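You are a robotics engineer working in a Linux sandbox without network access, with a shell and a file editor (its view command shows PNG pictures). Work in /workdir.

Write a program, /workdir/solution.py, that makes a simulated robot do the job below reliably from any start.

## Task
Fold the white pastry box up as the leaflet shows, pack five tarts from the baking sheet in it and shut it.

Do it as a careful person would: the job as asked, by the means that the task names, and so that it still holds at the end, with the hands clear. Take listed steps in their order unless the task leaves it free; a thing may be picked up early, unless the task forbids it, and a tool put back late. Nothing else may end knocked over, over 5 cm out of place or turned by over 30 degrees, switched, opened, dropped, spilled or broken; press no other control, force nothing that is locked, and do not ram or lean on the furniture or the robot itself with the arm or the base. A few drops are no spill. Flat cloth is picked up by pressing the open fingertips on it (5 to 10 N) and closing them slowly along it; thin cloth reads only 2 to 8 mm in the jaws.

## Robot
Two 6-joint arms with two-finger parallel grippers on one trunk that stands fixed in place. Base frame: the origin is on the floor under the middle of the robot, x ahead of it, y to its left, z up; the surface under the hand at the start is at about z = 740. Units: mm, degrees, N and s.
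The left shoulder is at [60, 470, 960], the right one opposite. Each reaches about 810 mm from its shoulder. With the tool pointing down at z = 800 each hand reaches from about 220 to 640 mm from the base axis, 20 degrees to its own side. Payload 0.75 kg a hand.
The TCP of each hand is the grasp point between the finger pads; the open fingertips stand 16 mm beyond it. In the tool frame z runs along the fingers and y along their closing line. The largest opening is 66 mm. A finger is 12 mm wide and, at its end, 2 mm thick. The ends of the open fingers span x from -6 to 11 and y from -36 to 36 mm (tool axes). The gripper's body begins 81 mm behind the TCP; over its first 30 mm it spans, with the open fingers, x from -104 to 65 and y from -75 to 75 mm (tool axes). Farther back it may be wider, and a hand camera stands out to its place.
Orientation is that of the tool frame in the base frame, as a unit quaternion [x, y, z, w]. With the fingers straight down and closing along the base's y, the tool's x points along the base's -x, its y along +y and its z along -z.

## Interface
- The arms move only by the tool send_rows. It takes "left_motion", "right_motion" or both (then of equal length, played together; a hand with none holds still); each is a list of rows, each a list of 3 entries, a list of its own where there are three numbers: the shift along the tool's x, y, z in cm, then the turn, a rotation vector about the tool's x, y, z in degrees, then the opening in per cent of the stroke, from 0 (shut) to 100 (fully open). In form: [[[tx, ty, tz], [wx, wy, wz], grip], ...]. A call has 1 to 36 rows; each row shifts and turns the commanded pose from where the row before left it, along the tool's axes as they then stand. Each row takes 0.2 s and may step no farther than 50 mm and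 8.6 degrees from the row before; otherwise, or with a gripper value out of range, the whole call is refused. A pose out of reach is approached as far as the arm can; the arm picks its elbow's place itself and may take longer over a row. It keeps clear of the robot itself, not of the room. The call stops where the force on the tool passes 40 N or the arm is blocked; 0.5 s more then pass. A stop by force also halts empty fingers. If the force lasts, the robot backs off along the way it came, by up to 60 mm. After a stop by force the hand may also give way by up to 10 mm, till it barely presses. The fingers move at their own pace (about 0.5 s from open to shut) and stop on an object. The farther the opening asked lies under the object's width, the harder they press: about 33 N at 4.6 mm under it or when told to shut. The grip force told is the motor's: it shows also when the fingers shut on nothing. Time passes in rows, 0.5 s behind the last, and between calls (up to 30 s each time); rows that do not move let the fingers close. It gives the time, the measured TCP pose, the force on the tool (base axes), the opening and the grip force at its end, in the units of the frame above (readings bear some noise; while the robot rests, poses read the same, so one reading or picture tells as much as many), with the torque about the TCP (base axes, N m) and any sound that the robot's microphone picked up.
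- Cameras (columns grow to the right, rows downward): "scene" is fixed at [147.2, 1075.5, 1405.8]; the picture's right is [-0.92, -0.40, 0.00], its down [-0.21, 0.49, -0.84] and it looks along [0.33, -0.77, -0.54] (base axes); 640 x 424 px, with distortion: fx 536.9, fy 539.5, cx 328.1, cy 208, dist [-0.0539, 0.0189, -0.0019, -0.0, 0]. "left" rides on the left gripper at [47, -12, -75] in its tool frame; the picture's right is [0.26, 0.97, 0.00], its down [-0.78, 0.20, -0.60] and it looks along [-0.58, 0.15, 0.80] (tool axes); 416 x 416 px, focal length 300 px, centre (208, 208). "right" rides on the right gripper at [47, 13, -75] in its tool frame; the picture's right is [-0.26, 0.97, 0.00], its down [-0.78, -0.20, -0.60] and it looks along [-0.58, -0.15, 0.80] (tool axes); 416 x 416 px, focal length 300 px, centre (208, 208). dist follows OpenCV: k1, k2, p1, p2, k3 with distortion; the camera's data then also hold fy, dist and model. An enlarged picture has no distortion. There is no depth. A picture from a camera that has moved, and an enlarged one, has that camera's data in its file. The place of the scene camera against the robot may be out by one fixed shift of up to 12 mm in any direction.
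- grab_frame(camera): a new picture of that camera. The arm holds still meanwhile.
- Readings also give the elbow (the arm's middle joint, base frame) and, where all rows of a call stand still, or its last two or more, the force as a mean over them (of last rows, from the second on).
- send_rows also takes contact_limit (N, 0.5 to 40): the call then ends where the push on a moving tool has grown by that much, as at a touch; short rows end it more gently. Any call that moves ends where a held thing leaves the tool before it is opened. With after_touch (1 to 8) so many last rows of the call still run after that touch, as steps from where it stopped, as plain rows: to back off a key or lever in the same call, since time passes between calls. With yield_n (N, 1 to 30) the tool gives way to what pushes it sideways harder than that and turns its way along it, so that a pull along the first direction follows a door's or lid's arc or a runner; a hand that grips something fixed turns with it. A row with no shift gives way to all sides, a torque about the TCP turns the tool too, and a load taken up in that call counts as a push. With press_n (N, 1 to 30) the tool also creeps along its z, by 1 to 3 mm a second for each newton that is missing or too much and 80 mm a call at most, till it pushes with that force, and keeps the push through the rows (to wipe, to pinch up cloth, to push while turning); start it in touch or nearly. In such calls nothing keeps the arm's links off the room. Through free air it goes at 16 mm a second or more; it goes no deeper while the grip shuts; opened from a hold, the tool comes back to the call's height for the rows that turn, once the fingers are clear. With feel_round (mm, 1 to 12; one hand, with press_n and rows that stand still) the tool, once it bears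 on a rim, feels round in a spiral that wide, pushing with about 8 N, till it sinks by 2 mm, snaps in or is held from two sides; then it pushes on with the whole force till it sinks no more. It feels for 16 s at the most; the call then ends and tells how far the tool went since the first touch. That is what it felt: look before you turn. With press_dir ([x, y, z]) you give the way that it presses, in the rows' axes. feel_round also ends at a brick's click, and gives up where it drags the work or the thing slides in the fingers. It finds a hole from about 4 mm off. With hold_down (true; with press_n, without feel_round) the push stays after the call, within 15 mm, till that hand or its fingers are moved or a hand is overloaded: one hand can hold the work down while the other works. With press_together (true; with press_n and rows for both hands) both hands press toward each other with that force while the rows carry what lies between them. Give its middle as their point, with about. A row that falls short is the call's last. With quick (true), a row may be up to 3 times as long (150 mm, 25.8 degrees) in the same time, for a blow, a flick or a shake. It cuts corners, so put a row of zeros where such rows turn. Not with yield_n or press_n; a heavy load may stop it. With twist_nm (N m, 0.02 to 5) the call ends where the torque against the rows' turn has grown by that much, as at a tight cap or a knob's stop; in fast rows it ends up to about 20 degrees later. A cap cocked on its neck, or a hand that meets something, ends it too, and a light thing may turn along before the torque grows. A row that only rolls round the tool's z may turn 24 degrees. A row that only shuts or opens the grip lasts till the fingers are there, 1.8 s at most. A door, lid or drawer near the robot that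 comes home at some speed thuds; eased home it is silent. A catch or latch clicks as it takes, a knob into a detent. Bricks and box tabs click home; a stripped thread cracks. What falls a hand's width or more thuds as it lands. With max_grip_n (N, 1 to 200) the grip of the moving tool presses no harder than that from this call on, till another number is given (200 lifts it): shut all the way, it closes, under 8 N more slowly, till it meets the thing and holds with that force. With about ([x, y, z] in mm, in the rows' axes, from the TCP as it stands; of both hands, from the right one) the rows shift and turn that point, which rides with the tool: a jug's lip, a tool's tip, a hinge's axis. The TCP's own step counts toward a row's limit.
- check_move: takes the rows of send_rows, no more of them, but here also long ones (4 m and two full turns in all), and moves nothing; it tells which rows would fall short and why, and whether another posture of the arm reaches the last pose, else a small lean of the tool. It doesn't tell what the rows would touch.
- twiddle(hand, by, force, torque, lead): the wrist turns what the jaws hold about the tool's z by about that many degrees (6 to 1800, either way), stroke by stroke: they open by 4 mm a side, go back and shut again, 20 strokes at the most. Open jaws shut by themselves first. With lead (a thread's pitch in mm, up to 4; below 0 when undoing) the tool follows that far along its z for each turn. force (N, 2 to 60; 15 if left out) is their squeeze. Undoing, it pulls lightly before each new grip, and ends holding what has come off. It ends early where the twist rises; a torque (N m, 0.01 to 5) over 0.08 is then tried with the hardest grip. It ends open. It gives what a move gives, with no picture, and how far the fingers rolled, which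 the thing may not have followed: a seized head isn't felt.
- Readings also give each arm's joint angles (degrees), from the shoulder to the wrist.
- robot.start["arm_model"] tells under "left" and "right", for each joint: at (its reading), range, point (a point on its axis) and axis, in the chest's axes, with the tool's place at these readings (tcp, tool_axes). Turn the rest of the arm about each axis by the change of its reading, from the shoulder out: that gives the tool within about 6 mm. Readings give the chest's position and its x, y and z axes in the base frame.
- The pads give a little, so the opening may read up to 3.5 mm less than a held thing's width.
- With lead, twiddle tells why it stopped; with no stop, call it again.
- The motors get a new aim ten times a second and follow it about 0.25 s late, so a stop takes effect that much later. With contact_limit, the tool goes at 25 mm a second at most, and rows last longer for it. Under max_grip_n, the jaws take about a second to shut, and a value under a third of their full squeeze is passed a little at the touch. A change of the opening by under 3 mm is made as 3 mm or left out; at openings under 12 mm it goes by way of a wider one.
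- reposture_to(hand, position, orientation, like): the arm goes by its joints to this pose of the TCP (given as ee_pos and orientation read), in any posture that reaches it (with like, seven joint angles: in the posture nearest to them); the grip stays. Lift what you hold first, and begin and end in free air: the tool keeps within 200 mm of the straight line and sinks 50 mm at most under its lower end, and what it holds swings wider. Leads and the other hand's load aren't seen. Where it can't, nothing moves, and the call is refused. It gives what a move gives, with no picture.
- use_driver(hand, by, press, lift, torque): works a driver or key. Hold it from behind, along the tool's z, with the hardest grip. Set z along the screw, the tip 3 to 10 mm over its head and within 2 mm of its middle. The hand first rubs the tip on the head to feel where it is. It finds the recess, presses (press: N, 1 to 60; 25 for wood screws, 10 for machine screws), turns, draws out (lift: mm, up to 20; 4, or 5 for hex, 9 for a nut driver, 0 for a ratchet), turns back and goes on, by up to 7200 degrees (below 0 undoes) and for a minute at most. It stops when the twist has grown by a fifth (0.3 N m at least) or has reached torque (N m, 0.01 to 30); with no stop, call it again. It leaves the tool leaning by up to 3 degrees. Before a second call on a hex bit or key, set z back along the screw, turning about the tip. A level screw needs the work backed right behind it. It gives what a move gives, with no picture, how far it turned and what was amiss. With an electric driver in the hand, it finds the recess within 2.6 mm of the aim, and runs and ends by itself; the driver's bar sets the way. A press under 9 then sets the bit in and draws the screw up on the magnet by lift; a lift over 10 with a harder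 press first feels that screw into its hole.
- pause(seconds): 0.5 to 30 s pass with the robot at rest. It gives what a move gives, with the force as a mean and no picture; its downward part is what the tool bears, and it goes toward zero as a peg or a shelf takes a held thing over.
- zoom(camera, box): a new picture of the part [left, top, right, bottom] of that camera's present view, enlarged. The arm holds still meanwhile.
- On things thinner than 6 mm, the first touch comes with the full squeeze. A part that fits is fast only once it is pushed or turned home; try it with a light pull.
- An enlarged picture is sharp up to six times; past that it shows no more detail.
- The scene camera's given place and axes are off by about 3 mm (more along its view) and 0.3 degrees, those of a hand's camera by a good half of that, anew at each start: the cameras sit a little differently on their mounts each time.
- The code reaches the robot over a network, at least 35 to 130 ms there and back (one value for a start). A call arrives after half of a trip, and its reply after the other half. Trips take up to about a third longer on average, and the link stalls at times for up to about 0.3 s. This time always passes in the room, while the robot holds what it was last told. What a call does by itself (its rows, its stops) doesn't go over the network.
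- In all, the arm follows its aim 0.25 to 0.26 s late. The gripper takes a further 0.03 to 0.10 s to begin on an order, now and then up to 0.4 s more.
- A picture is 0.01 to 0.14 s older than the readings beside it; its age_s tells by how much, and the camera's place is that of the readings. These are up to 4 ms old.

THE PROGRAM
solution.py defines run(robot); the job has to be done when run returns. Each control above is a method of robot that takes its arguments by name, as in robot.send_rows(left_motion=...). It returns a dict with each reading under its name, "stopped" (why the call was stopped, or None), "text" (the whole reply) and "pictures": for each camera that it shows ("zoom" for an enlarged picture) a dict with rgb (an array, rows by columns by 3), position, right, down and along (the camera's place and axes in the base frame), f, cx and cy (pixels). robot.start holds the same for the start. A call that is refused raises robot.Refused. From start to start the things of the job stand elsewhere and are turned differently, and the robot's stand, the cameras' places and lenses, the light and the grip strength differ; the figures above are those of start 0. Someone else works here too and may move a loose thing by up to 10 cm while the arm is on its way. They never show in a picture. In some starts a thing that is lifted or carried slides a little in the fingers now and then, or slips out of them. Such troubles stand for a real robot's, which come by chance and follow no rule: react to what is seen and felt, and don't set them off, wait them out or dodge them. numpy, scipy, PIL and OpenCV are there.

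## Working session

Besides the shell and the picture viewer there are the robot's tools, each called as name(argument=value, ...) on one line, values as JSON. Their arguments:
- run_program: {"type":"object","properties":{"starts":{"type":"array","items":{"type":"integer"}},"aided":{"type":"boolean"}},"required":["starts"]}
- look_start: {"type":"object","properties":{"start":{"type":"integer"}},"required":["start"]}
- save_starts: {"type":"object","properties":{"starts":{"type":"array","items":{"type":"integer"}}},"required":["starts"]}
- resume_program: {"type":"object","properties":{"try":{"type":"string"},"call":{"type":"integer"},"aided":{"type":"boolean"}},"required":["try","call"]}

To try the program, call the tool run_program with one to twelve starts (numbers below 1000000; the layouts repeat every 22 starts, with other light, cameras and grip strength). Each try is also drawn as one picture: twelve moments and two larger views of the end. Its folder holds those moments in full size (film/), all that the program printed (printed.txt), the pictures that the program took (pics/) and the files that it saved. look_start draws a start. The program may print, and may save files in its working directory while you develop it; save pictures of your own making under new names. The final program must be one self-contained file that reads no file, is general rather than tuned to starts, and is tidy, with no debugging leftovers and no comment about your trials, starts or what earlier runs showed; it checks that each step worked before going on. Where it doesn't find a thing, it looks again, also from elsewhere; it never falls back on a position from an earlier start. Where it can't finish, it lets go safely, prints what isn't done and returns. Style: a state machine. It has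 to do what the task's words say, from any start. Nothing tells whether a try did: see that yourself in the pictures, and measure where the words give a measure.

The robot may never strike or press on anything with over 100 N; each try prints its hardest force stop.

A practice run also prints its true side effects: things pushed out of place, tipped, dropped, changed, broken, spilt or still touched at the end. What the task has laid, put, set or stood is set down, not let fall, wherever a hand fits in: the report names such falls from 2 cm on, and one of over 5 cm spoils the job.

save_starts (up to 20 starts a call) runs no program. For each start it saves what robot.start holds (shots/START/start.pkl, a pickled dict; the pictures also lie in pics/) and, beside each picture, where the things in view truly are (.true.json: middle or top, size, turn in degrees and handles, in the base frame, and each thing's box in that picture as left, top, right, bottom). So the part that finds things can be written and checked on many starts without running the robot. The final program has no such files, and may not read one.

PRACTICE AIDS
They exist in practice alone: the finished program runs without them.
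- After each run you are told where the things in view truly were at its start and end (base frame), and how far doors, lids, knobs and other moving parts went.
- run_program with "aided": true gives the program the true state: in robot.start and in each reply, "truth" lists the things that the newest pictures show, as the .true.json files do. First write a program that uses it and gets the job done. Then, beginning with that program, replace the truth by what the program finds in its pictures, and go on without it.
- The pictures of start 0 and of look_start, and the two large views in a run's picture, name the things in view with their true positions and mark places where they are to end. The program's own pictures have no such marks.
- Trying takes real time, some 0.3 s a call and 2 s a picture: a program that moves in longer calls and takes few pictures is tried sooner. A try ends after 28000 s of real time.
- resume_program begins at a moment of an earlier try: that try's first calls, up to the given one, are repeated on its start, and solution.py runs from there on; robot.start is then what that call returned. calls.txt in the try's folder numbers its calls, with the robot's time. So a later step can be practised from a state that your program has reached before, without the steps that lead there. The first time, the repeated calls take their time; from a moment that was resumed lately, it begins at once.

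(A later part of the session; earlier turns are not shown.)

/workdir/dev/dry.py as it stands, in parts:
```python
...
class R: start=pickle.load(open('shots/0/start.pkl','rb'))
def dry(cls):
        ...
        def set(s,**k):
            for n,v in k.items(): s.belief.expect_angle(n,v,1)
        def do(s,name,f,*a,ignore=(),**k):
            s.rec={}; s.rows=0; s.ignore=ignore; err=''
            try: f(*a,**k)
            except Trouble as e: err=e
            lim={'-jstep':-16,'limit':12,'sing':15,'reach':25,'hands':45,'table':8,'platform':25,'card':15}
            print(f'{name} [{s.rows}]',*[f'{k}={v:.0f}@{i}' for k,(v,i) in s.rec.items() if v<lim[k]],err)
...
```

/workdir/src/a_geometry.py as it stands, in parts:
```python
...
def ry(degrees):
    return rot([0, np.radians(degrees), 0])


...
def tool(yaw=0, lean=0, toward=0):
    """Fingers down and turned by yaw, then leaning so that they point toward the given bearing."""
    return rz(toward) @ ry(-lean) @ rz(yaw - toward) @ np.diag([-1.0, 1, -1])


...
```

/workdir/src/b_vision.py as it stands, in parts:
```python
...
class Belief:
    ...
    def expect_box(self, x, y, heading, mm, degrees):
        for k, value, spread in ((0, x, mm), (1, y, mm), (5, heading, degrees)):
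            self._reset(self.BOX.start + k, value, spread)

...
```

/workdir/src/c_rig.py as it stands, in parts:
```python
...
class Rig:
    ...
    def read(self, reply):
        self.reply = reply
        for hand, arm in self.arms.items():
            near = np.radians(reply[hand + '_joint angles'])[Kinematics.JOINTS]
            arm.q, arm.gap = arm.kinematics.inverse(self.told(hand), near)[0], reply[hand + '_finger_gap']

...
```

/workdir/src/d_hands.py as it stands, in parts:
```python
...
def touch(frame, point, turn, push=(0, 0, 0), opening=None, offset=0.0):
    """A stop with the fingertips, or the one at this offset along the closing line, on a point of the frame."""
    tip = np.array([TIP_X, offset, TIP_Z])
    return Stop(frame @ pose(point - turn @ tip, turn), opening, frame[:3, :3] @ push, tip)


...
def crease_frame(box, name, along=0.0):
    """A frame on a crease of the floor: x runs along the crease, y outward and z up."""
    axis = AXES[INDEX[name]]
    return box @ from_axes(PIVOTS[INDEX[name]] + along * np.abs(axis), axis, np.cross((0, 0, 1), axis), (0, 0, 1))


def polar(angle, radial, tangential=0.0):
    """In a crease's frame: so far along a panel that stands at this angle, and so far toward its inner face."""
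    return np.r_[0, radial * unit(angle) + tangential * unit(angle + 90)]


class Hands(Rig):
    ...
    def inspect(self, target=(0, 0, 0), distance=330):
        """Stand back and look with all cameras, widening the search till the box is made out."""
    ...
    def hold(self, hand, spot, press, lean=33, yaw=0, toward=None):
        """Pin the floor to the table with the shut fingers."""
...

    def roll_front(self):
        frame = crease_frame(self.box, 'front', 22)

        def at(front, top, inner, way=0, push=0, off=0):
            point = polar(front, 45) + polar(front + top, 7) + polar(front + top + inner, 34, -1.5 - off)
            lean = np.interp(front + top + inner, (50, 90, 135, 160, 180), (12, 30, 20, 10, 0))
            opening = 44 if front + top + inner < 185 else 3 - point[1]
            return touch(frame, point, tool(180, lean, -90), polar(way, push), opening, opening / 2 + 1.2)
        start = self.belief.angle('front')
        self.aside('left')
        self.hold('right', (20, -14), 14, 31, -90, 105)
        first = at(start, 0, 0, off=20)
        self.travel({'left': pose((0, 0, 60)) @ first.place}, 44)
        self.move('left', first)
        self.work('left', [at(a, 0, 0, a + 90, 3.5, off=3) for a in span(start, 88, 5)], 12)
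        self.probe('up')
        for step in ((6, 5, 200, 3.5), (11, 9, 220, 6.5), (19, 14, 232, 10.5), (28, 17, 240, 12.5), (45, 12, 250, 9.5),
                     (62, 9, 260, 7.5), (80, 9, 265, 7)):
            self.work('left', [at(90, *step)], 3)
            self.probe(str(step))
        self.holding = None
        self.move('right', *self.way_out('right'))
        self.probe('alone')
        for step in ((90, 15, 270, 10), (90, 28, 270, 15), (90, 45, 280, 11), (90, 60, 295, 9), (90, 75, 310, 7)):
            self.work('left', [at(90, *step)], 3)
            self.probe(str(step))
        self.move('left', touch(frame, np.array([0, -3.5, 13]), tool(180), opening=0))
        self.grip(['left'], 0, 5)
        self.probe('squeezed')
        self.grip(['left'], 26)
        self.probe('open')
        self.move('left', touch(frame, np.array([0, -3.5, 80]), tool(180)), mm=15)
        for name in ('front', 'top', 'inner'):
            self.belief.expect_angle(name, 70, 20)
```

```bash
cd /workdir; cat dev/h.py dev/calib.py dev/e23.py dev/e25.py dev/dry.py dev/d1.py dev/d2.py dev/b.sh dev/sheet.py dev/tele.py; ls; ls runs | tail -5; nproc
```

```text
# ---- dev harness
import pickle, time, os, glob, traceback
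np.set_printoptions(precision=1,suppress=True,linewidth=220)
def log(*a):
    with open('log.txt','a') as f: print(*a,file=f)
class Counted:
    def __init__(s,r): s.r=r; s.n=0; s.start=r.start; s.Refused=r.Refused; s.truth=[]; s.known={}; G[0]=s
    def __getattr__(s,k):
        def f(**kw):
            out=getattr(s.r,k)(**kw); s.n+=1
            if out.get('pictures') and 'truth' in out:
                s.truth=out['truth']; s.known.update({t['name']:t for t in s.truth})
            snd=[l for l in out.get('text','').split('\n') if not l.startswith(('left_','right_','clock','chest','taken','stops so far')) and 'allow a turn' not in l]
            if snd and k not in('zoom','grab_frame'): log('   >>',s.n,str(snd)[:230])
            return out
        return f
TN={'sideL':'left side','sideR':'right side','earFL':'left front ear','earFR':'right front ear','earBL':'left back ear','earBR':'right back ear','front':'front wall','top':'wall top','inner':'inner wall','back':'back wall','lid':'lid','flap':'lid flap','wingL':'left lid wing','wingR':'right lid wing'}
def tang(g,n): return g.robot.known.get('white pastry box '+TN[n],{}).get('now',0)
def tbox(g):
    t=g.robot.known.get('white pastry box'); return f"[{t['centre'][0]:.0f},{t['centre'][1]:.0f},{t['yaw']+90:.0f}"+(f",tilt{t['tilt']}]" if t['tilt'] else ']') if t else '[?]'
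def tstr(g,names=TN): return tbox(g)+' '+' '.join(f'{n}={tang(g,n):.0f}' for n in names if abs(tang(g,n))>1.5)
def bstr(g):
    b=g.belief
    return f"box{b.x[b.BOX][[0,1,5]].round()}{tbox(g)} "+' '.join(f'{n}={tang(g,n):.0f}'+(f'(seen {b.angle(n):.0f}{"" if b.sure(n) else "?"})' if abs(b.angle(n)-tang(g,n))>3 or not b.sure(n) else '') for n in TN if max(abs(b.angle(n)),abs(tang(g,n)))>2.5)
_survey=Belief.survey; NPIC=[0]; G=[None]
def overlay(b,shots,h=480):
    ims=[]
    for v,q in shots:
        k=h/v.size[1]; im=cv2.resize((255*(v.rgb/255)**.8).astype(np.uint8),None,fx=k,fy=k,interpolation=cv2.INTER_AREA); _,p,t,o,c=v.edges(b._seen_box(v,q,b.x),b.angles)
        for px in v.pixels(p): cv2.circle(im,tuple(int(a) for a in (px+.5)*k),1,(255,0,0),-1)
        ims.append(im[:h])
    return np.hstack(ims)[...,::-1]
def survey(s,shots):
    NPIC[0]+=1
    if len(shots)>1: pickle.dump(dict(x=s.x.copy(),P=s.P.copy(),mounts=s.mounts,kin={h:k.__dict__ for h,k in s.arms.items()},known=G[0].known,shots=[(v.camera,dict(rgb=v.rgb,position=v.told[:3,3],right=v.told[:3,0],down=v.told[:3,1],along=v.told[:3,2],f=v.focal[0],fy=v.focal[1],cx=v.centre[0]+.5,cy=v.centre[1]+.5),q) for v,q in shots]),open(f'survey{NPIC[0]:03d}.pkl','wb'))
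    n=_survey(s,shots); cv2.imwrite(f'fit{NPIC[0]:03d}.jpg',overlay(s,shots))
    if n<len(shots): log(f'   survey {NPIC[0]}: {n} of {len(shots)} fit')
    return n
Belief.survey=survey
def mark(g,name):
    b=g.belief; r=g.robot
    pickle.dump(dict(n=r.n,known=r.known,x=b.x,P=b.P,mounts=b.mounts,kin={h:k.__dict__ for h,k in b.arms.items()},arms={h:{k:v for k,v in a.__dict__.items() if k!='kinematics'} for h,a in g.arms.items()},extra={k:v for k,v in g.__dict__.items() if k not in('robot','belief','arms','reply','scene')}),open(f'mark_{name}.pkl','wb'))
    log(f'MARK {name} call {r.n} t={g.reply["clock"]:.0f}',bstr(g))
def restore(robot,run,name,cls=None):
    d=pickle.load(open(glob.glob(f'/workdir/runs/{run}*/mark_{name}.pkl')[0],'rb')); cls=cls or Hands
    g=cls.__new__(cls); g.robot=Counted(robot); g.robot.n=d['n']; g.robot.known=d.get('known',{}); g.reply=robot.start; b=g.belief=Belief.__new__(Belief)
    b.x,b.P,b.mounts,b.arms=d['x'],d['P'],d['mounts'],{}; g.arms={}
    for h in HANDS:
        k=b.arms[h]=Kinematics.__new__(Kinematics); k.__dict__=d['kin'][h]; g.arms[h]=Arm(k); g.arms[h].__dict__.update(d['arms'][h])
    g.__dict__.update(d['extra']); g.scene=View('scene',g.robot.grab_frame(camera='scene')['pictures']['scene'])
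    return g
def which(robot,runs,name):
    """the mark among these runs whose hands stand where this resumed try begins"""
    best=(1e9,None)
    for f in sum([glob.glob(f'/workdir/runs/{r}*/mark_{name}.pkl') for r in runs.split()],[]):
        d=pickle.load(open(f,'rb')); best=min(best,(sum(np.abs(np.degrees(d['arms'][h]['q'])-np.array(robot.start[h+'_joint angles'])[Kinematics.JOINTS]).sum() for h in HANDS),f.split('/')[-2]))
    log('from',best[1],name,round(best[0],1)); return best[1]
def shot(g,tag,pt=(0,0,30),w=170):
    v=g.close_up(apply(g.box,pt),w)[0]
    im=(255*(v.rgb/255)**.7).astype(np.uint8); NPIC[0]+=1; cv2.putText(im,f'{NPIC[0]} {tag}',(5,20),0,.6,(255,255,0),2)
    cv2.imwrite(f'snap{NPIC[0]:03d}.jpg',im[...,::-1])
LAST={}; SHOT=[True]
def probe(g,tag,**k):
    if SHOT[0]: shot(g,tag,**k)
    g.robot.grab_frame(camera='scene')
    Bi=inv(g.box); o=[]
    for h in HANDS:
        a=g.arms[h]
        if g.at(h)[2,3]<860 or np.abs(a.wrench).max()>0: o.append(f"{h[0]}:lag{apply(Bi@g.bound_for(h),(2,0,16))-apply(Bi@g.at(h),(2,0,16))} F{np.array(g.reply[h+'_wrist_force']).round()} g{a.gap:.0f}")
    ch=[n for n in TN if abs(tang(g,n)-LAST.get(n,0))>2.5]; LAST.update({n:tang(g,n) for n in ch})
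    log(f'  {NPIC[0]}',tag,tbox(g),*[f'{n}={tang(g,n):.0f}' for n in ch],*o)
Hands.probe=probe
def step(g,name,f,*a,look=(),**k):
    try: f(*a,**k)
    except Trouble as e: log('TROUBLE',e); g.probe('trouble')
    g.inspect(*look); mark(g,name)
def guarded(f):
    def run(robot):
        try: f(robot)
        except Exception: log(traceback.format_exc()[-700:])
    return run
def keep(g,hand,name):
    v,q=g.view(hand); pickle.dump(dict(pic=dict(rgb=v.rgb,position=v.told[:3,3],right=v.told[:3,0],down=v.told[:3,1],along=v.told[:3,2],f=v.focal[0],cx=208,cy=208),camera=g.belief.camera_pose(v,q),truth=g.robot.truth,gap=g.arms[hand].gap,hand=hand),open(f'keep_{name}.pkl','wb'))
_read=Rig.read
def read(g,reply):
    _read(g,reply)
    with open('tele.pkl','ab') as f:
        for h,a in g.arms.items(): pickle.dump(dict(n=G[0].n,h=h,q=a.q,goal=a.goal,aim=a.kinematics.inverse(a.aim,a.q)[0],w=a.wrench,F=np.r_[reply[h+'_wrist_force'],reply[h+'_ft_torque']],J=a.kinematics.jacobian(a.q)[1],stopped=reply['stopped']),f)
Rig.read=read
PARK={'left':pose([300,400,980],tool(-20)),'right':pose([330,-250,980],tool(20))}
def calib(g):
    b=g.belief; v=View('scene',g.robot.start['pictures']['scene']); p,sc=find_blank(v,v.told)
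    b.expect_box(*p,8,3); b.survey([(v,None)])
    g.swing('right',PARK['right']); g.swing('left',g.viewpoint('left',tool(-20),apply(b.box_pose(),(0,0,0)),300))
    for h,views in (('left',[(-20,0,0,(0,0),300),(20,20,180,(-40,40),220),(-60,10,-60,(120,-40),230),(-100,15,-100,(0,-60),230),(30,20,-90,(-20,-20),250),(0,0,0,(0,-60),170)]),
                    ('right',[(75,25,70,(0,-40),380),(30,30,70,(60,-80),260),(120,25,70,(-30,-60),280),(75,15,70,(-30,-110),260)])):
        for yaw,lean,tw,t,d in views:
            T=g.viewpoint(h,tool(yaw,lean,tw),apply(b.box_pose(),(*t,0)),d)
            try: g.move(h,T,mm=42,degrees=7.5)
            except Trouble as e: log(e); continue
            f=g.look(h)
            if not f: log(h,'no fit')
        g.move(h,PARK[h])
def park(g):
    g.move('right',g.viewpoint('right',tool(45,-15,45),np.array([440,-130,745.]),370)); keep(g,'right','over')
    t=g.robot.known['baking sheet']; S=pose((*t['centre'][:2],740),rz(t['yaw'])); tarts=np.array([x['centre'] for x in g.robot.truth if x['name']=='tart'])
    g.move('right',g.viewpoint('right',tool(45,-10,45),S[:3,3],300)); keep(g,'right','sheet')
    corners=apply(S,[(a*85,b*125,0) for a in (1,-1) for b in (1,-1)]); shift=np.array([400-S[0,3],min(0,-215-corners[:,1].max()),0])
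    best=(-1e9,)
    for n,(a,b) in ((0,(83,0)),(0,(83,39)),(0,(83,-39)),(180,(-83,0)),(180,(-83,39)),(180,(-83,-39)),(90,(0,123)),(-90,(0,-123))):
        inner=apply(S,np.r_[np.array([a,b])-12*unit(n),0]); room=np.linalg.norm(tarts[:,:2]-inner[:2],axis=1).min()
        best=max(best,(min(room,48)*10-apply(S,(a,b,0))[1],n,a,b))
    _,n,a,b=best; yaw=(n+t['yaw']+90-30+90)%180-90+30; turn=tool(yaw); p=apply(S,(a,b,5)); W=np.eye(4); log('sheet',t['centre'],t['yaw'],'grip',a,b,'yaw',yaw,'shift',shift)
    g.move('right',touch(W,p+(0,0,70),turn,opening=26),touch(W,p+(0,0,15),turn),max_grip_n=200); g.settle('right')
    g.move('right',touch(W,p,turn),touch(W,p,turn,(0,0,-4)),mm=4); g.grip(['right'],0,2); g.probe('rim',pt=apply(inv(g.box),p))
    g.move('right',touch(W,p,turn),touch(W,p+shift,turn),mm=12); g.probe('parked',pt=apply(inv(g.box),p+shift)); g.grip(['right'],20)
    g.move('right',touch(W,p+shift+(0,0,80),turn),g.viewpoint('right',tool(10,-10,10),S[:3,3]+shift,300)); keep(g,'right','parked'); t=g.robot.known['baking sheet']; log('sheet',t['centre'],t['yaw'])
    g.move('right',PARK['right'])
@guarded
def run(robot):
    g=restore(robot,which(robot,'032','cal'),'cal')
    for h in HANDS: step(g,'side'+h[0].upper(),g.raise_side,h)
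    if min(g.belief.angle(n) for n in ('sideL','sideR'))<70: return
    for k,e in enumerate((dict(left='earFL',right='earBR'),dict(left='earBL',right='earFR'))): step(g,f'ears{k}',g.turn_ears,e)
    g.place_box(440,20); log(bstr(g))
    Hands.probe=lambda g,t: probe(g,t,pt=(-90,0,40),w=130)
    step(g,'poked',g.raise_front,look=[(-40,0,0)])
@guarded
def run(robot):
    g=restore(robot,which(robot,'047','poked'),'poked')
    Hands.probe=lambda g,t: probe(g,t,pt=(-65,0,45),w=115)
    step(g,'rolled',g.roll_front)
import pickle,sys,glob,numpy as np
from scipy.spatial import cKDTree
exec(''.join(open(f).read() for f in sorted(glob.glob('src/[a-f]_*')))); np.set_printoptions(precision=0,suppress=True,linewidth=200)
def boxpts(x,y,z,d=7):
    a=[np.linspace(*r,max(2,int(abs(r[1]-r[0])/d)+1)) for r in (x,y,z)]; P=np.stack(np.meshgrid(*a,indexing='ij'),-1); m=np.ones(P.shape[:3],bool); m[1:-1,1:-1,1:-1]=0; return P[m]
BODY=np.vstack([boxpts((-25,25),(-75,75),(-103,-81)),boxpts((25,65),(-26,26),(-98,-74)),boxpts((-110,-62),(-23,23),(-142,-97)),boxpts((-62,-30),(-18,18),(-140,-108)),boxpts((-33,25),(-30,30),(-135,-103)),boxpts((-36,36),(-36,36),(-225,-135),10)])
def finger():
    o=[]
    for z in np.arange(16,-82,-5.):
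        d=16-z; th=min(2.5+.4*d,30); x0=max(-3-.48*d,-35); x1=min(7+.25*d+(8 if d>62 else 0),30)
        if d>78: x0,x1=-20,20
        o+=[(x,y,z) for x in np.linspace(x0,x1,max(3,int((x1-x0)/6))) for y in (0,th)]+[(x,th/2,z) for x in (x0,x1)]
    return np.array(o)
FP=finger()
def cloud(g,h,q,gap,skip=0):
    T=g.belief.tool_pose(h,q); f=FP[FP[:,2]<=16-skip]+(0,gap/2,0); _,pts,_=g.belief.arms[h].chain(q); w=apply(T,(0,0,-200)); e=pts[2]+(pts[3]-pts[2])*0; d=(w-e)/np.linalg.norm(w-e); a=np.cross(d,(0,0,1)); a/=np.linalg.norm(a); b=np.cross(a,d)
    arm=[w-d*s+32*(a*c+b*n) for s in range(-20,260,14) for c,n in map(unit,range(0,360,30))]
    return np.vstack([apply(T,np.vstack([BODY,f,f*(1,-1,1)])),arm])
PP=[(np.argwhere(m[::3,::3])[:,::-1]*3-MASK_ORIGIN) for m in MASKS]
class R: start=pickle.load(open('shots/0/start.pkl','rb'))
def dry(cls):
    class D(cls):
        def __init__(s):
            cls.__init__(s,R); s.rec={}; s.rows=0
            for a in s.arms.values(): a.gap=66
        def note(s,k,v,info=''):
            if k not in s.rec or v<s.rec[k][0]: s.rec[k]=(v,f'{s.rows}{info}')
        def play(s,plans,**o):
            for k in range(max(map(len,plans.values()))):
                s.rows+=1
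                for h,rows in plans.items():
                    a=s.arms[h]; q,a.wrench,a.opening=rows[min(k,len(rows)-1)]; s.note('-jstep',-np.degrees(np.abs(q-a.q).max()),h[0]); a.q=a.goal=q; a.gap=a.opening
                    m=np.degrees(np.minimum(q-a.kinematics.limits[:,0],a.kinematics.limits[:,1]-q)); s.note('limit',m.min(),f'{h[0]}j{m.argmin()}'); s.note('sing',abs(np.degrees(q[4])),h[0]+str(np.degrees(q)))
                    s.note('reach',612-np.linalg.norm(apply(s.at(h),(0,0,-200))-(60,470*SIGN[h],960)),h[0])
                C={h:cloud(s,h,a.q,a.opening,25) for h,a in s.arms.items()}
                d=cKDTree(C['left']).query(C['right'],distance_upper_bound=150)[0]; p=C['right'][d.argmin()]; s.note('hands',d.min(),f"b{apply(inv(s.box),p)}l{apply(inv(s.at('left')),p)}r{apply(inv(s.at('right')),p)}".replace('.','').replace('  ',' '))
                fr=s.box@panel_frames(s.belief.angles)
                for h in plans:
                    c=C[h]; s.note('table',c[:,2].min()-740,h[0]); s.note('platform',np.hypot(np.maximum(c[:,0]-182,0),np.maximum(c[:,2]-833,0)).min(),h[0]); t=cKDTree(c)
                    for i,n in enumerate(PANELS):
                        if n not in s.ignore: s.note('card',t.query(apply(fr[i],np.c_[PP[i],np.zeros(len(PP[i]))]),distance_upper_bound=60)[0].min()-1.5,h[0]+n)
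        ignore=()
        def settle(s,*a,**k): pass
        def wait(s,t): s.rows+=int(t*5)
        def probe(s,*a,**k): pass
        def look(s,h): return True
        def view(s,h): pass
        def close_up(s,*a): pass
        def swing(s,h,T): a=s.arms[h]; a.q=a.goal=s.posture(h,T)
        def set(s,**k):
            for n,v in k.items(): s.belief.expect_angle(n,v,1)
        def do(s,name,f,*a,ignore=(),**k):
            s.rec={}; s.rows=0; s.ignore=ignore; err=''
            try: f(*a,**k)
            except Trouble as e: err=e
            lim={'-jstep':-16,'limit':12,'sing':15,'reach':25,'hands':45,'table':8,'platform':25,'card':15}
            print(f'{name} [{s.rows}]',*[f'{k}={v:.0f}@{i}' for k,(v,i) in s.rec.items() if v<lim[k]],err)
    g=D(); g.belief.survey=lambda shots:3; g.belief.expect_box(375,40,0,1,1); g.swing('left',pose([300,400,980],tool(-20))); g.swing('right',pose([330,-250,980],tool(20))); return g
def best_hold(g,hand,f,us,vs,states=({},),leans=(10,18,26,34),yaws=range(-180,180,30),towards=(45,65,85,105),top=5):
    """search holder poses against the sweep of the other hand during f (run with a dummy hold)"""
    sweep=[]; hold,play=g.hold,g.play; on=[0]; saved=g.belief.x.copy()
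    def h2(*a,**k): on[0]=1
    def p2(plans,**o):
        play(plans,**o); a=OTHER[hand]
        if list(plans)==[hand]: on[0]=0
        if on[0] and a in plans: sweep.extend(cloud(g,a,q,op)[::2] for q,w,op in plans[a][::2])
    g.aside(hand); g.hold,g.play=h2,p2; g.ignore=PANELS; f(); g.hold,g.play=hold,play; T=cKDTree(np.vstack(sweep)); card=[]
    for st in states:
        g.belief.x=saved.copy(); g.set(**st); fr=g.box@panel_frames(g.belief.angles); card+=[apply(fr[i],np.c_[PP[i],np.zeros(len(PP[i]))]) for i in range(1,len(PANELS))]
    g.belief.x=saved; card=np.vstack(card); Cd=cKDTree(card[card[:,2]>748]); out=[]
    for u in us:
     for v in vs:
      for lean in leans:
       for tw in towards:
        for yaw in yaws:
            try: q=g.posture(hand,touch(g.box,np.array([u,v,2.]),tool(yaw,lean,-tw*SIGN[hand])).place)
            except Trouble: continue
            k=g.arms[hand].kinematics; m=np.degrees(np.minimum(q-k.limits[:,0],k.limits[:,1]-q)).min()
            if m<9 or q[4]<.3: continue
            c=cloud(g,hand,q,0); dh=T.query(c,distance_upper_bound=90)[0].min(); dc=Cd.query(c,distance_upper_bound=60)[0].min()-1.5
            out.append((round(min(dh,2.5*dc),1),u,v,lean,yaw,-tw*SIGN[hand],'hand',round(min(dh,90)),'card',round(min(dc,60)),'lim',round(m)))
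    for o in sorted(out,reverse=True)[:top]: print('   ',*o)
exec(open('dev/dry.py').read())
g=dry(Hands); g.belief.expect_box(428,12,0,1,1); g.do('look',g.inspect)
g.set(sideL=90,sideR=90,earFL=90,earFR=90,earBL=90,earBR=90,front=49)
g.do('roll',g.roll_front,ignore=('floor','front','top','inner')); g.set(front=90,top=90,inner=90); g.do('look',g.inspect)
exec(open('dev/dry.py').read())
g=dry(Hands); g.belief.expect_box(428,12,0,1,1); g.do('look',g.inspect)
g.set(sideL=90,sideR=90,earFL=90,earFR=90,earBL=90,earBR=90,front=49)
best_hold(g,'right',g.roll_front,(20,35,48),(-25,-10,5),leans=(24,32),towards=(65,85,105,120),top=10,states=({},dict(front=90,top=90)))
#!/bin/bash
cd /workdir; cat src/[a-d]_* dev/h.py dev/calib.py $(for f in "$@"; do echo dev/$f.py; done) > solution.py; python -m py_compile solution.py
import sys,glob,cv2,numpy as np
# sheet.py run pattern cols width [indices]
d=sorted(glob.glob(f'runs/{sys.argv[1]}*'))[-1]; fs=sorted(glob.glob(f'{d}/{sys.argv[2]}*.jpg'),key=lambda f:int(''.join(c for c in f.split('/')[-1] if c.isdigit()))); c=int(sys.argv[3]); w=int(sys.argv[4])
if len(sys.argv)>5:
    keep=[int(x) for x in sys.argv[5:]]; fs=[f for f in fs if int(''.join(c for c in f.split('/')[-1] if c.isdigit())) in keep]
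ims=[cv2.imread(f) for f in fs]; ims=[cv2.resize(i,(w,int(i.shape[0]*w/i.shape[1])),interpolation=cv2.INTER_AREA) for i in ims]; h=max(i.shape[0] for i in ims)
W=np.zeros((h*((len(ims)+c-1)//c),w*c,3),np.uint8)
for k,(i,f) in enumerate(zip(ims,fs)):
    if 'fit' in f.split('/')[-1]: cv2.putText(i,f.split('/')[-1][3:-4],(5,15),0,.5,(0,255,255),1)
    W[k//c*h:k//c*h+i.shape[0],k%c*w:k%c*w+w]=i
cv2.imwrite('dev/v.png',W)
import pickle,sys,glob,numpy as np
np.set_printoptions(precision=1,suppress=True,linewidth=220)
def load(r):
    f=open(sorted(glob.glob(f'runs/{r}*/tele.pkl'))[-1],'rb'); o=[]
    while True:
        try: o.append(pickle.load(f))
        except EOFError: return o
if __name__=='__main__':
  for d in load(sys.argv[1]):
    if int(sys.argv[2])<=d['n']<=int(sys.argv[3]) and d['h'][0] in sys.argv[4]: print(d['n'],d['h'][0],'q',np.degrees(d['q']).round(),'aim-q',np.degrees(d['aim']-d['q']),'goal-q',np.degrees(d['goal']-d['q']),'w',d['w'][:3],'F',d['F'][:3],'tau',d['J'].T@(d['F']*[1,1,1,1000,1000,1000])/1000)
__pycache__
dev
pics
runs
shots
solution.py
src
start0
044_start15
045_start15
046_start15
047_start15
048_start15
2
```

```bash
cd /workdir; cat runs/048*/log.txt | cut -c1-200; python dev/sheet.py 048 snap 3 480; cat dev/d1.py; python dev/d1.py
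```

```text
from 047_start15 poked 2.0
  1 up [425,11,2] sideL=87 sideR=90 earFL=90 earFR=90 earBL=88 earBR=88 front=87 top=4 inner=3 l:lag[-6.  -4.2 -0.8] F[-1. -1.  4.] g44 r:lag[ 0.5  0.1 -0.5] F[-2. -3. 17.] g0
  2 (6, 5, 200, 3.5) [425,11,2] front=91 top=8 inner=6 l:lag[-2.9 -3.8  0.5] F[-6. 10.  4.] g44 r:lag[ 0.5  0.1 -0.4] F[ 6.  4. 19.] g0
  3 (11, 9, 220, 6.5) [425,11,2] top=13 inner=10 l:lag[-1.7 -3.7  4.1] F[-8. 10.  3.] g44 r:lag[ 0.5  0.2 -0.3] F[12.  7. 18.] g0
  4 (19, 14, 232, 10.5) [425,11,2] top=24 inner=13 l:lag[-2.1 -3.9  5.1] F[-9.  7.  6.] g44 r:lag[ 0.5  0.2 -0.4] F[ 9.  4. 17.] g0
  5 (28, 17, 240, 12.5) [425,11,2] l:lag[ 3.2 -3.3  1.5] F[-14.  12.  16.] g43 r:lag[ 0.4  0.4 -0.2] F[ 9.  5. 17.] g0
  6 (45, 12, 250, 9.5) [425,10,1] top=27 l:lag[ 8.1 -2.  -4.7] F[-18.  20.  22.] g43 r:lag[-0.3  1.8  0.1] F[11.  6. 19.] g0
   >> 264 ['stopped in row 3 (left hand): the force on the tool passed its limit at 40 N (the readings are from after the stop); the commanded pose is now the measured one']
TROUBLE a move was stopped: stopped in row 3 (left hand): the force on the tool passed its limit at 40 N (the readings are from after the stop); the commanded pose is now the measured one
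  7 trouble [427,8,1] l:lag[0. 0. 0.] F[ 3. -8.  2.] g44 r:lag[0. 0. 0.] F[-2. -3.  4.] g0
   survey 8: 0 of 3 fit
   survey 9: 0 of 3 fit
Traceback (most recent call last):
  File "solution.py", line 1084, in run
    try: f(robot)
         ~^^^^^^^
  File "solution.py", line 1128, in run
    step(g,'rolled',g.roll_front)
    ~~~~^^^^^^^^^^^^^^^^^^^^^^^^^
  File "solution.py", line 1081, in step
    g.inspect(*look); mark(g,name)
    ~~~~~~~~~^^^^^^^
  File "solution.py", line 815, in inspect
    raise Trouble('the box is not in sight')
<run_path>.Trouble: the box is not in sight

exec(open('dev/dry.py').read())
g=dry(Hands); g.belief.expect_box(428,12,0,1,1); g.do('look',g.inspect)
g.set(sideL=90,sideR=90,earFL=90,earFR=90,earBL=90,earBR=90,front=49)
g.do('roll',g.roll_front,ignore=('floor','front','top','inner')); g.set(front=90,top=90,inner=90); g.do('look',g.inspect)
look [14] 
roll [123] hands=3@89b[-32 -84 160]l[-104  25 -96]r[ 18 -75 -96] platform=16@54l card=8@112learFL 
look [30] 
```

View /workdir/dev/v.png

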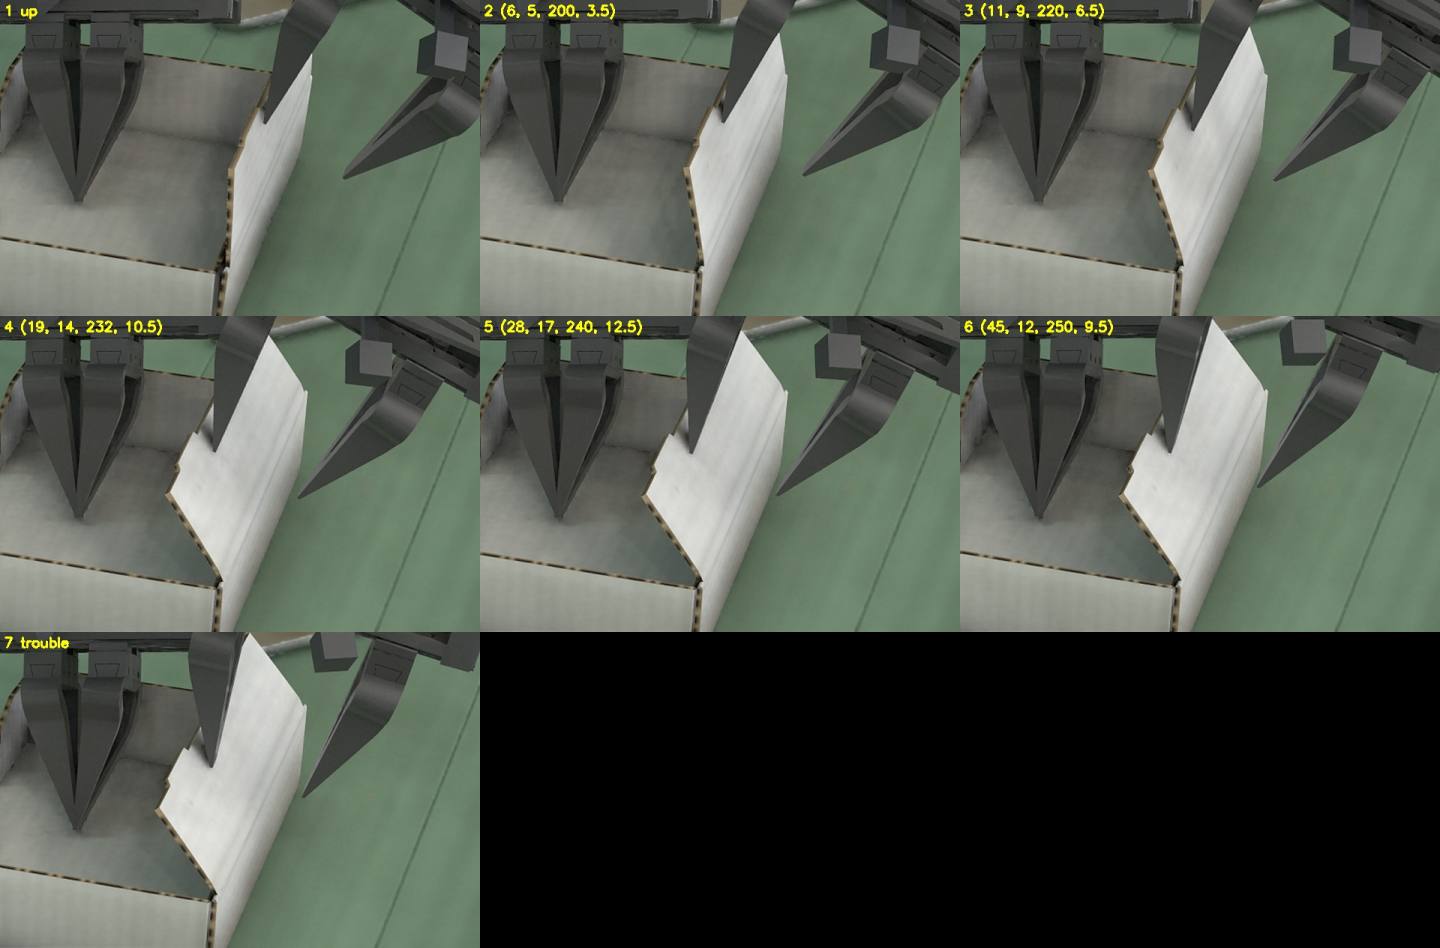

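```bash
cd /workdir; python - <<'E'
import re
s=open('src/d_hands.py').read()
s=s.replace("def roll_front(self):\n        frame = crease_frame(self.box, 'front', 22)","def roll_front(self, side=25, along=15, holder=((25, -14), 14, 31, -90, 105)):\n        frame = crease_frame(self.box, 'front', along)")
s=s.replace("return touch(frame, point, tool(180, lean, -90), polar(way, push), opening, opening / 2 + 1.2)","return touch(frame, point, tool(0, lean, -90) @ tool(0) @ ry(side) @ tool(180), polar(way, push), opening, opening / 2 + 1.2)")
s=s.replace("self.hold('right', (20, -14), 14, 31, -90, 105)","self.hold('right', *holder)")
s=s.replace("np.array([0, -3.5, 13]), tool(180)","np.array([0, -3.5, 13]), ry(side) @ tool(180)").replace("np.array([0, -3.5, 80]), tool(180)","np.array([0, -3.5, 80]), ry(side) @ tool(180)")
open('src/d_hands.py','w').write(s)
E
cat > dev/d1.py <<'E'
exec(open('dev/dry.py').read())
for side in (15,25,35):
  for holder in (((25,-14),14,31,-90,105),((40,-14),14,31,-90,95),((35,-14),14,30,90,80),((35,-14),14,30,0,75)):
    g=dry(Hands); g.belief.expect_box(428,12,0,1,1); g.inspect()
    g.set(sideL=90,sideR=90,earFL=90,earFR=90,earBL=90,earBR=90,front=49)
    g.do(f'{side} {holder}',g.roll_front,side,15,holder,ignore=('floor','front','top','inner'))
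E
python dev/d1.py
```

```text
15 ((25, -14), 14, 31, -90, 105) [123] limit=11@38rj1 hands=21@86b[ 13 -5 115]l[-35 70 -43]r[ 65 -26 -74] platform=14@54l card=7@38rearBR 
15 ((40, -14), 14, 31, -90, 95) [123] hands=26@86b[ 19 -11 120]l[-41 76 -47]r[ 65 -26 -82] platform=14@54l card=-0@38rearBR 
15 ((35, -14), 14, 30, 90, 80) [101] hands=0@60b[ -2 21 167]l[-18 75 -81]r[-110  23 -112] platform=14@32l card=7@90learFL 
15 ((35, -14), 14, 30, 0, 75) [111] hands=2@74b[ -5 -2 133]l[-36 52 -61]r[ 25 75 -96] platform=14@42l card=7@100learFL 
25 ((25, -14), 14, 31, -90, 105) [124] limit=11@38rj1 sing=14@70l[ 61.  27. 107. -39.  14.   1.] hands=26@87b[ 13 -5 115]l[-44 70 -36]r[ 65 -26 -74] platform=14@55l card=1@113learFL 
25 ((40, -14), 14, 31, -90, 95) [124] sing=14@70l[ 61.  27. 107. -39.  14.   1.] hands=31@87b[ 19 -6 114]l[-45 76 -34]r[ 65 -26 -74] platform=14@55l card=-0@38rearBR 
25 ((35, -14), 14, 30, 90, 80) [102] sing=14@48l[ 61.  27. 107. -39.  14.   1.] hands=4@64b[ -0 28 154]l[-29 62 -81]r[-110  23 -97] platform=14@33l card=1@91learFL 
25 ((35, -14), 14, 30, 0, 75) [112] sing=14@58l[ 61.  27. 107. -39.  14.   1.] hands=6@75b[ -3  6 120]l[-37 54 -45]r[ 25 75 -81] platform=14@43l card=1@101learFL 
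35 ((25, -14), 14, 31, -90, 105) [58] -jstep=-41@58l limit=11@38rj1 sing=6@58l[  63.   26.  118.   94.    6. -122.] platform=4@58l card=7@38rearBR the left hand does not reach [298.  35. 827.]
35 ((40, -14), 14, 31, -90, 95) [58] -jstep=-41@58l sing=6@58l[  63.   26.  118.   94.    6. -122.] platform=4@58l card=-0@38rearBR the left hand does not reach [298.  35. 827.]
35 ((35, -14), 14, 30, 90, 80) [36] -jstep=-41@36l sing=6@36l[  63.   26.  118.   94.    6. -122.] platform=4@36l card=8@16rsideR the left hand does not reach [298.  35. 827.]
35 ((35, -14), 14, 30, 0, 75) [46] -jstep=-41@46l sing=6@46l[  63.   26.  118.   94.    6. -122.] platform=4@46l card=9@26rearBR the left hand does not reach [298.  35. 827.]
```

```bash
cd /workdir; python - <<'E'
s=open('src/d_hands.py').read()
s=s.replace("""(28, 17, 240, 12.5), (45, 12, 250, 9.5),
                     (62, 9, 260, 7.5), (80, 9, 265, 7)):""","""(28, 17, 243, 12.5), (45, 12, 256, 10.5)):""")
s=s.replace("for step in ((90, 15, 270, 10),","for step in ((62, 9, 263, 8), (80, 9, 267, 7), (90, 15, 270, 10),")
s=s.replace("side=25, along=15, holder=((25, -14), 14, 31, -90, 105)","side=15, along=22, holder=((22, -16), 14, 31, -90, 103)")
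open('src/d_hands.py','w').write(s)
E
cat > dev/d1.py <<'E'
exec(open('dev/dry.py').read())
for side,along in ((15,22),(15,32),(18,26)):
  for holder in (((22,-16),14,31,-90,103),((22,-24),14,31,-90,103)):
    g=dry(Hands); g.belief.expect_box(428,12,0,1,1); g.inspect()
    g.set(sideL=90,sideR=90,earFL=90,earFR=90,earBL=90,earBR=90,front=49)
    g.do(f'{side} {along} {holder}',g.roll_front,side,along,holder,ignore=('floor','front','top','inner'))
E
python dev/d1.py; dev/b.sh e25
```

```text
15 22 ((22, -16), 14, 31, -90, 103) [123] platform=14@54l card=1@112learFL 
15 22 ((22, -24), 14, 31, -90, 103) [122] platform=14@54l card=1@111learFL 
15 32 ((22, -16), 14, 31, -90, 103) [123] platform=14@54l card=-0@112learFL 
15 32 ((22, -24), 14, 31, -90, 103) [122] platform=14@54l card=-0@111learFL 
18 26 ((22, -16), 14, 31, -90, 103) [123] platform=14@54l card=-1@112learFL 
18 26 ((22, -24), 14, 31, -90, 103) [122] platform=14@54l card=-1@111learFL 
```

resume_program(try="047_start15", call=238, aided=true)

```text
start 15: the program ran to its end; ended at 402 s after 31 calls; force stops 1, the hardest at 40 N; side effects: tart sheet was pushed out of place; picture: runs/049_start15/film.png
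truly, at the start (base frame, mm): white pastry box middle [338.0, 277.0, 741.0], turned -87.0 degrees; tart middle [497.0, -5.0, 753.0], turned 136.0 degrees; white pastry box inside top [339.0, 277.0, 743.0], turned -87.0 degrees; tart middle [357.0, -37.0, 753.0], turned -104.0 degrees; tart middle [387.0, -121.0, 753.0], turned -64.0 degrees; tart middle [412.0, 21.0, 753.0], turned 176.0 degrees; tart middle [442.0, -63.0, 753.0], turned -144.0 degrees; baking sheet middle [413.0, -35.0, 744.0], turned 136.0 degrees; white pastry box right side middle [345.0, 156.0, 741.0], turned to 0.0 degrees (shut 90.0, open 0.0); white pastry box back wall middle [434.0, 283.0, 741.0], turned to -0.0 degrees (shut 90.0, open 0.0); white pastry box front wall middle [241.0, 272.0, 741.0], turned to -0.0 degrees (shut 90.0, open 0.0); white pastry box right back ear middle [441.0, 162.0, 741.0], turned to 0.0 degrees (shut 90.0, open 0.0); white pastry box right front ear middle [246.0, 150.0, 741.0], turned to -0.0 degrees (shut 90.0, open 0.0); white pastry box wall top middle [215.0, 270.0, 741.0], turned to -0.0 degrees (shut 90.0, open 0.0); white pastry box inner wall middle [190.0, 269.0, 741.0], turned to 0.0 degrees (shut 90.0, open 0.0); white pastry box left side middle [330.0, 399.0, 741.0], turned to 0.0 degrees (shut 90.0, open 0.0)
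truly, at the end (base frame, mm): white pastry box middle [484.0, 6.0, 742.0], turned -94.0 degrees; tart middle [480.0, -332.0, 753.0], turned 137.0 degrees; white pastry box inside top [486.0, 6.0, 743.0], turned -94.0 degrees; tart middle [340.0, -365.0, 753.0], turned -103.0 degrees; tart middle [372.0, -449.0, 753.0], turned -63.0 degrees; tart middle [394.0, -307.0, 753.0], turned 177.0 degrees; tart middle [426.0, -391.0, 753.0], turned -143.0 degrees; white pastry box inner wall middle [370.0, 14.0, 803.0], turned to 1.4 degrees (shut 90.0, open 0.0); white pastry box right side middle [478.0, -92.0, 764.0], turned to 90.1 degrees (shut 90.0, open 0.0); white pastry box right front ear middle [408.0, -59.0, 764.0], turned to 88.0 degrees (shut 90.0, open 0.0); white pastry box wall top middle [381.0, 13.0, 780.0], turned to 12.0 degrees (shut 90.0, open 0.0); white pastry box front wall middle [396.0, 12.0, 759.0], turned to 51.6 degrees (shut 90.0, open 0.0); white pastry box left front ear middle [418.0, 82.0, 765.0], turned to 89.9 degrees (shut 90.0, open 0.0); white pastry box right back ear middle [551.0, -72.0, 764.0], turned to 87.5 degrees (shut 90.0, open 0.0); white pastry box left side middle [491.0, 106.0, 764.0], turned to 87.4 degrees (shut 90.0, open 0.0); baking sheet middle [397.0, -362.0, 744.0], turned 137.0 degrees
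truly, parts that move: white pastry box right side turns from 90 (shut) to 0 (open) degrees: 0 at the start, 0 to 90.1 on the way, 90.1 at the end; white pastry box back wall turns from 90 (shut) to 0 (open) degrees: -0 at the start, -0 to 0.1 on the way, 0.1 at the end; white pastry box front wall turns from 90 (shut) to 0 (open) degrees: -0 at the start, -0 to 90.6 on the way, 51.6 at the end; white pastry box right back ear turns from 90 (shut) to 0 (open) degrees: 0 at the start, 0 to 87.7 on the way, 87.5 at the end; white pastry box right front ear turns from 90 (shut) to 0 (open) degrees: -0 at the start, -0 to 90.1 on the way, 88 at the end; white pastry box wall top turns from 90 (shut) to 0 (open) degrees: -0 at the start, -0 to 28 on the way, 12 at the end; white pastry box inner wall turns from 90 (shut) to 0 (open) degrees: 0 at the start, 0 to 12.8 on the way, 1.4 at the end; white pastry box left side turns from 90 (shut) to 0 (open) degrees: 0 at the start, 0 to 87.4 on the way, 87.4 at the end
```

```bash
cd /workdir; cat runs/049*/log.txt | cut -c1-160 | head -14; python dev/tele.py 049 250 275 l | cut -c1-200; python dev/sheet.py 049 snap 3 480 4 5 6
```

```text
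from 047_start15 poked 2.0
  1 up [425,11,2] sideL=87 sideR=90 earFL=90 earFR=89 earBL=88 earBR=88 front=86 top=4 l:lag[-3.6 -3.1 -0.3] F[-2.  1.  3.] g44 r:lag[-0.4  0.1 -0.2] F[ 5.  2. 
  2 (6, 5, 200, 3.5) [425,11,2] front=91 top=8 inner=6 l:lag[-2.2 -3.3  0.9] F[-6.  8.  3.] g44 r:lag[-0.4  0.2 -0.2] F[ 9.  7. 18.] g0
  3 (11, 9, 220, 6.5) [425,11,2] top=13 inner=10 l:lag[-2.  -3.5  2.2] F[-6.  6.  4.] g44 r:lag[-0.3  0.2 -0.1] F[13.  9. 18.] g0
  4 (19, 14, 232, 10.5) [425,11,2] top=26 inner=13 l:lag[-3.  -4.7  4.8] F[-7.  6.  6.] g44 r:lag[-0.2  0.3 -0.2] F[ 9.  6. 17.] g0
  5 (28, 17, 243, 12.5) [425,11,1] l:lag[ 3.1 -3.9  0.3] F[-13.  11.  20.] g43 r:lag[-0.3  0.9  0. ] F[ 8.  4. 18.] g0
   >> 262 ['stopped in row 3 (left hand): the force on the tool passed its limit at 40 N (the readings are from after the stop); the commanded pose is now the m
TROUBLE a move was stopped: stopped in row 3 (left hand): the force on the tool passed its limit at 40 N (the readings are from after the stop); the commanded p
  6 trouble [426,9,1] l:lag[0. 0. 0.] F[ 0. -2.  3.] g44 r:lag[0. 0. 0.] F[0. 0. 3.] g0
   survey 7: 0 of 3 fit
   survey 8: 0 of 3 fit
Traceback (most recent call last):
  File "solution.py", line 1083, in run
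    try: f(robot)
250 l q [ 67.  29. 101. -42.  30.  -3.] aim-q [-1.  -0.1 -1.1 -0.1  0.1 -0.4] goal-q [ 0.4  0.1 -0.3  0.   0.1 -0.2] w [ 3.3  0.1 -1.2] F [-5.9  7.7  2.6] tau [ 0.5 -0.1  2.6  0.4  1.2 -0. ]
253 l q [ 65.  29. 100. -36.  30.  -9.] aim-q [-1.6 -0.  -0.7 -0.2  0.1  0. ] goal-q [ 0.3 -0.2 -0.1 -0.1 -0.4  0.1] w [ 5.   0.2 -4.2] F [-6.3  6.3  4.1] tau [ 1.2 -1.3  1.5  0.3  0.7 -0. ]
256 l q [ 63.  30.  98. -29.  31. -17.] aim-q [-1.9  0.1 -0.3 -0.2  0.3  0.6] goal-q [ 0.5 -0.5  0.  -0.2 -0.4  0.6] w [ 6.5  0.2 -8.3] F [-6.8  5.5  6. ] tau [ 1.6 -2.3  0.8  0.2  0.5 -0.1]
259 l q [ 62.  31.  96. -23.  32. -23.] aim-q [-2.3  1.3 -0.6  0.   0.  -0.4] goal-q [-0.2  0.4 -0.5 -0.1 -0.8 -0.4] w [  5.7   0.2 -11.1] F [-13.3  11.3  19.9] tau [ 2.4 -8.3 -0.6  0.1  1.3  0. ]
262 l q [ 60.  31.  93. -13.  35. -31.] aim-q [-1.7  2.1 -0.8 -0.1 -0.4 -1.5] goal-q [-0.6  1.3 -0.7 -0.3 -1.2 -1.5] w [  2.5   0.1 -10.2] F [ 0.2 -1.9  3.4] tau [ 0.3 -1.8 -1.5 -0.1 -0.3  0. ]
265 l q [ 53.  19. 113. -10.  26. -40.] aim-q [-0.1 -1.   0.2  0.5  0.3 -0.2] goal-q [0.1 0.8 0.1 0.3 0.7 0. ] w [0. 0. 0.] F [ 5.7 -8.7 -4. ] tau [ 0.5  0.8 -2.5 -0.  -1.4 -0. ]
266 l q [ 66.  21.  84. -13.  65.  36.] aim-q [-0.1  0.6 -0.8  0.4  0.4  0.1] goal-q [-0.1  0.9  0.   0.6  0.3  0.1] w [0. 0. 0.] F [-2.9  7.2 -1.8] tau [-0.4  0.7  2.4  0.2  1.3  0. ]
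```

View /workdir/dev/v.png

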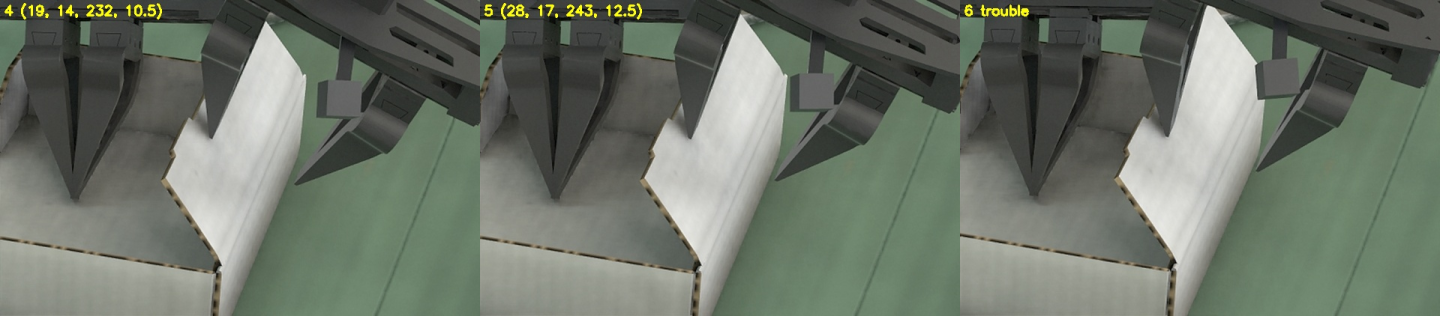

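```bash
cd /workdir; ls runs/049*/pics | grep png | tail -22 | tr '\n' ' '; python - <<'E'
import cv2,glob,numpy as np
fs=sorted(glob.glob('runs/049*/pics/*scene.png'))
print(fs[-3:])
a=cv2.imread(fs[-2]); a=(255*(a/255)**.6).astype(np.uint8); a=cv2.resize(a,None,fx=2,fy=2,interpolation=cv2.INTER_CUBIC)
cv2.imwrite('dev/v.png',a)
E
```

```text
278_zoom.png 279_scene.png 288_zoom.png 289_scene.png 291_zoom.png 292_scene.png 294_zoom.png 295_scene.png 297_zoom.png 298_scene.png 300_zoom.png 301_scene.png 303_zoom.png 304_scene.png 307_left.png 308_right.png 309_zoom.png ['runs/049_start15/pics/298_scene.png', 'runs/049_start15/pics/301_scene.png', 'runs/049_start15/pics/304_scene.png']
```

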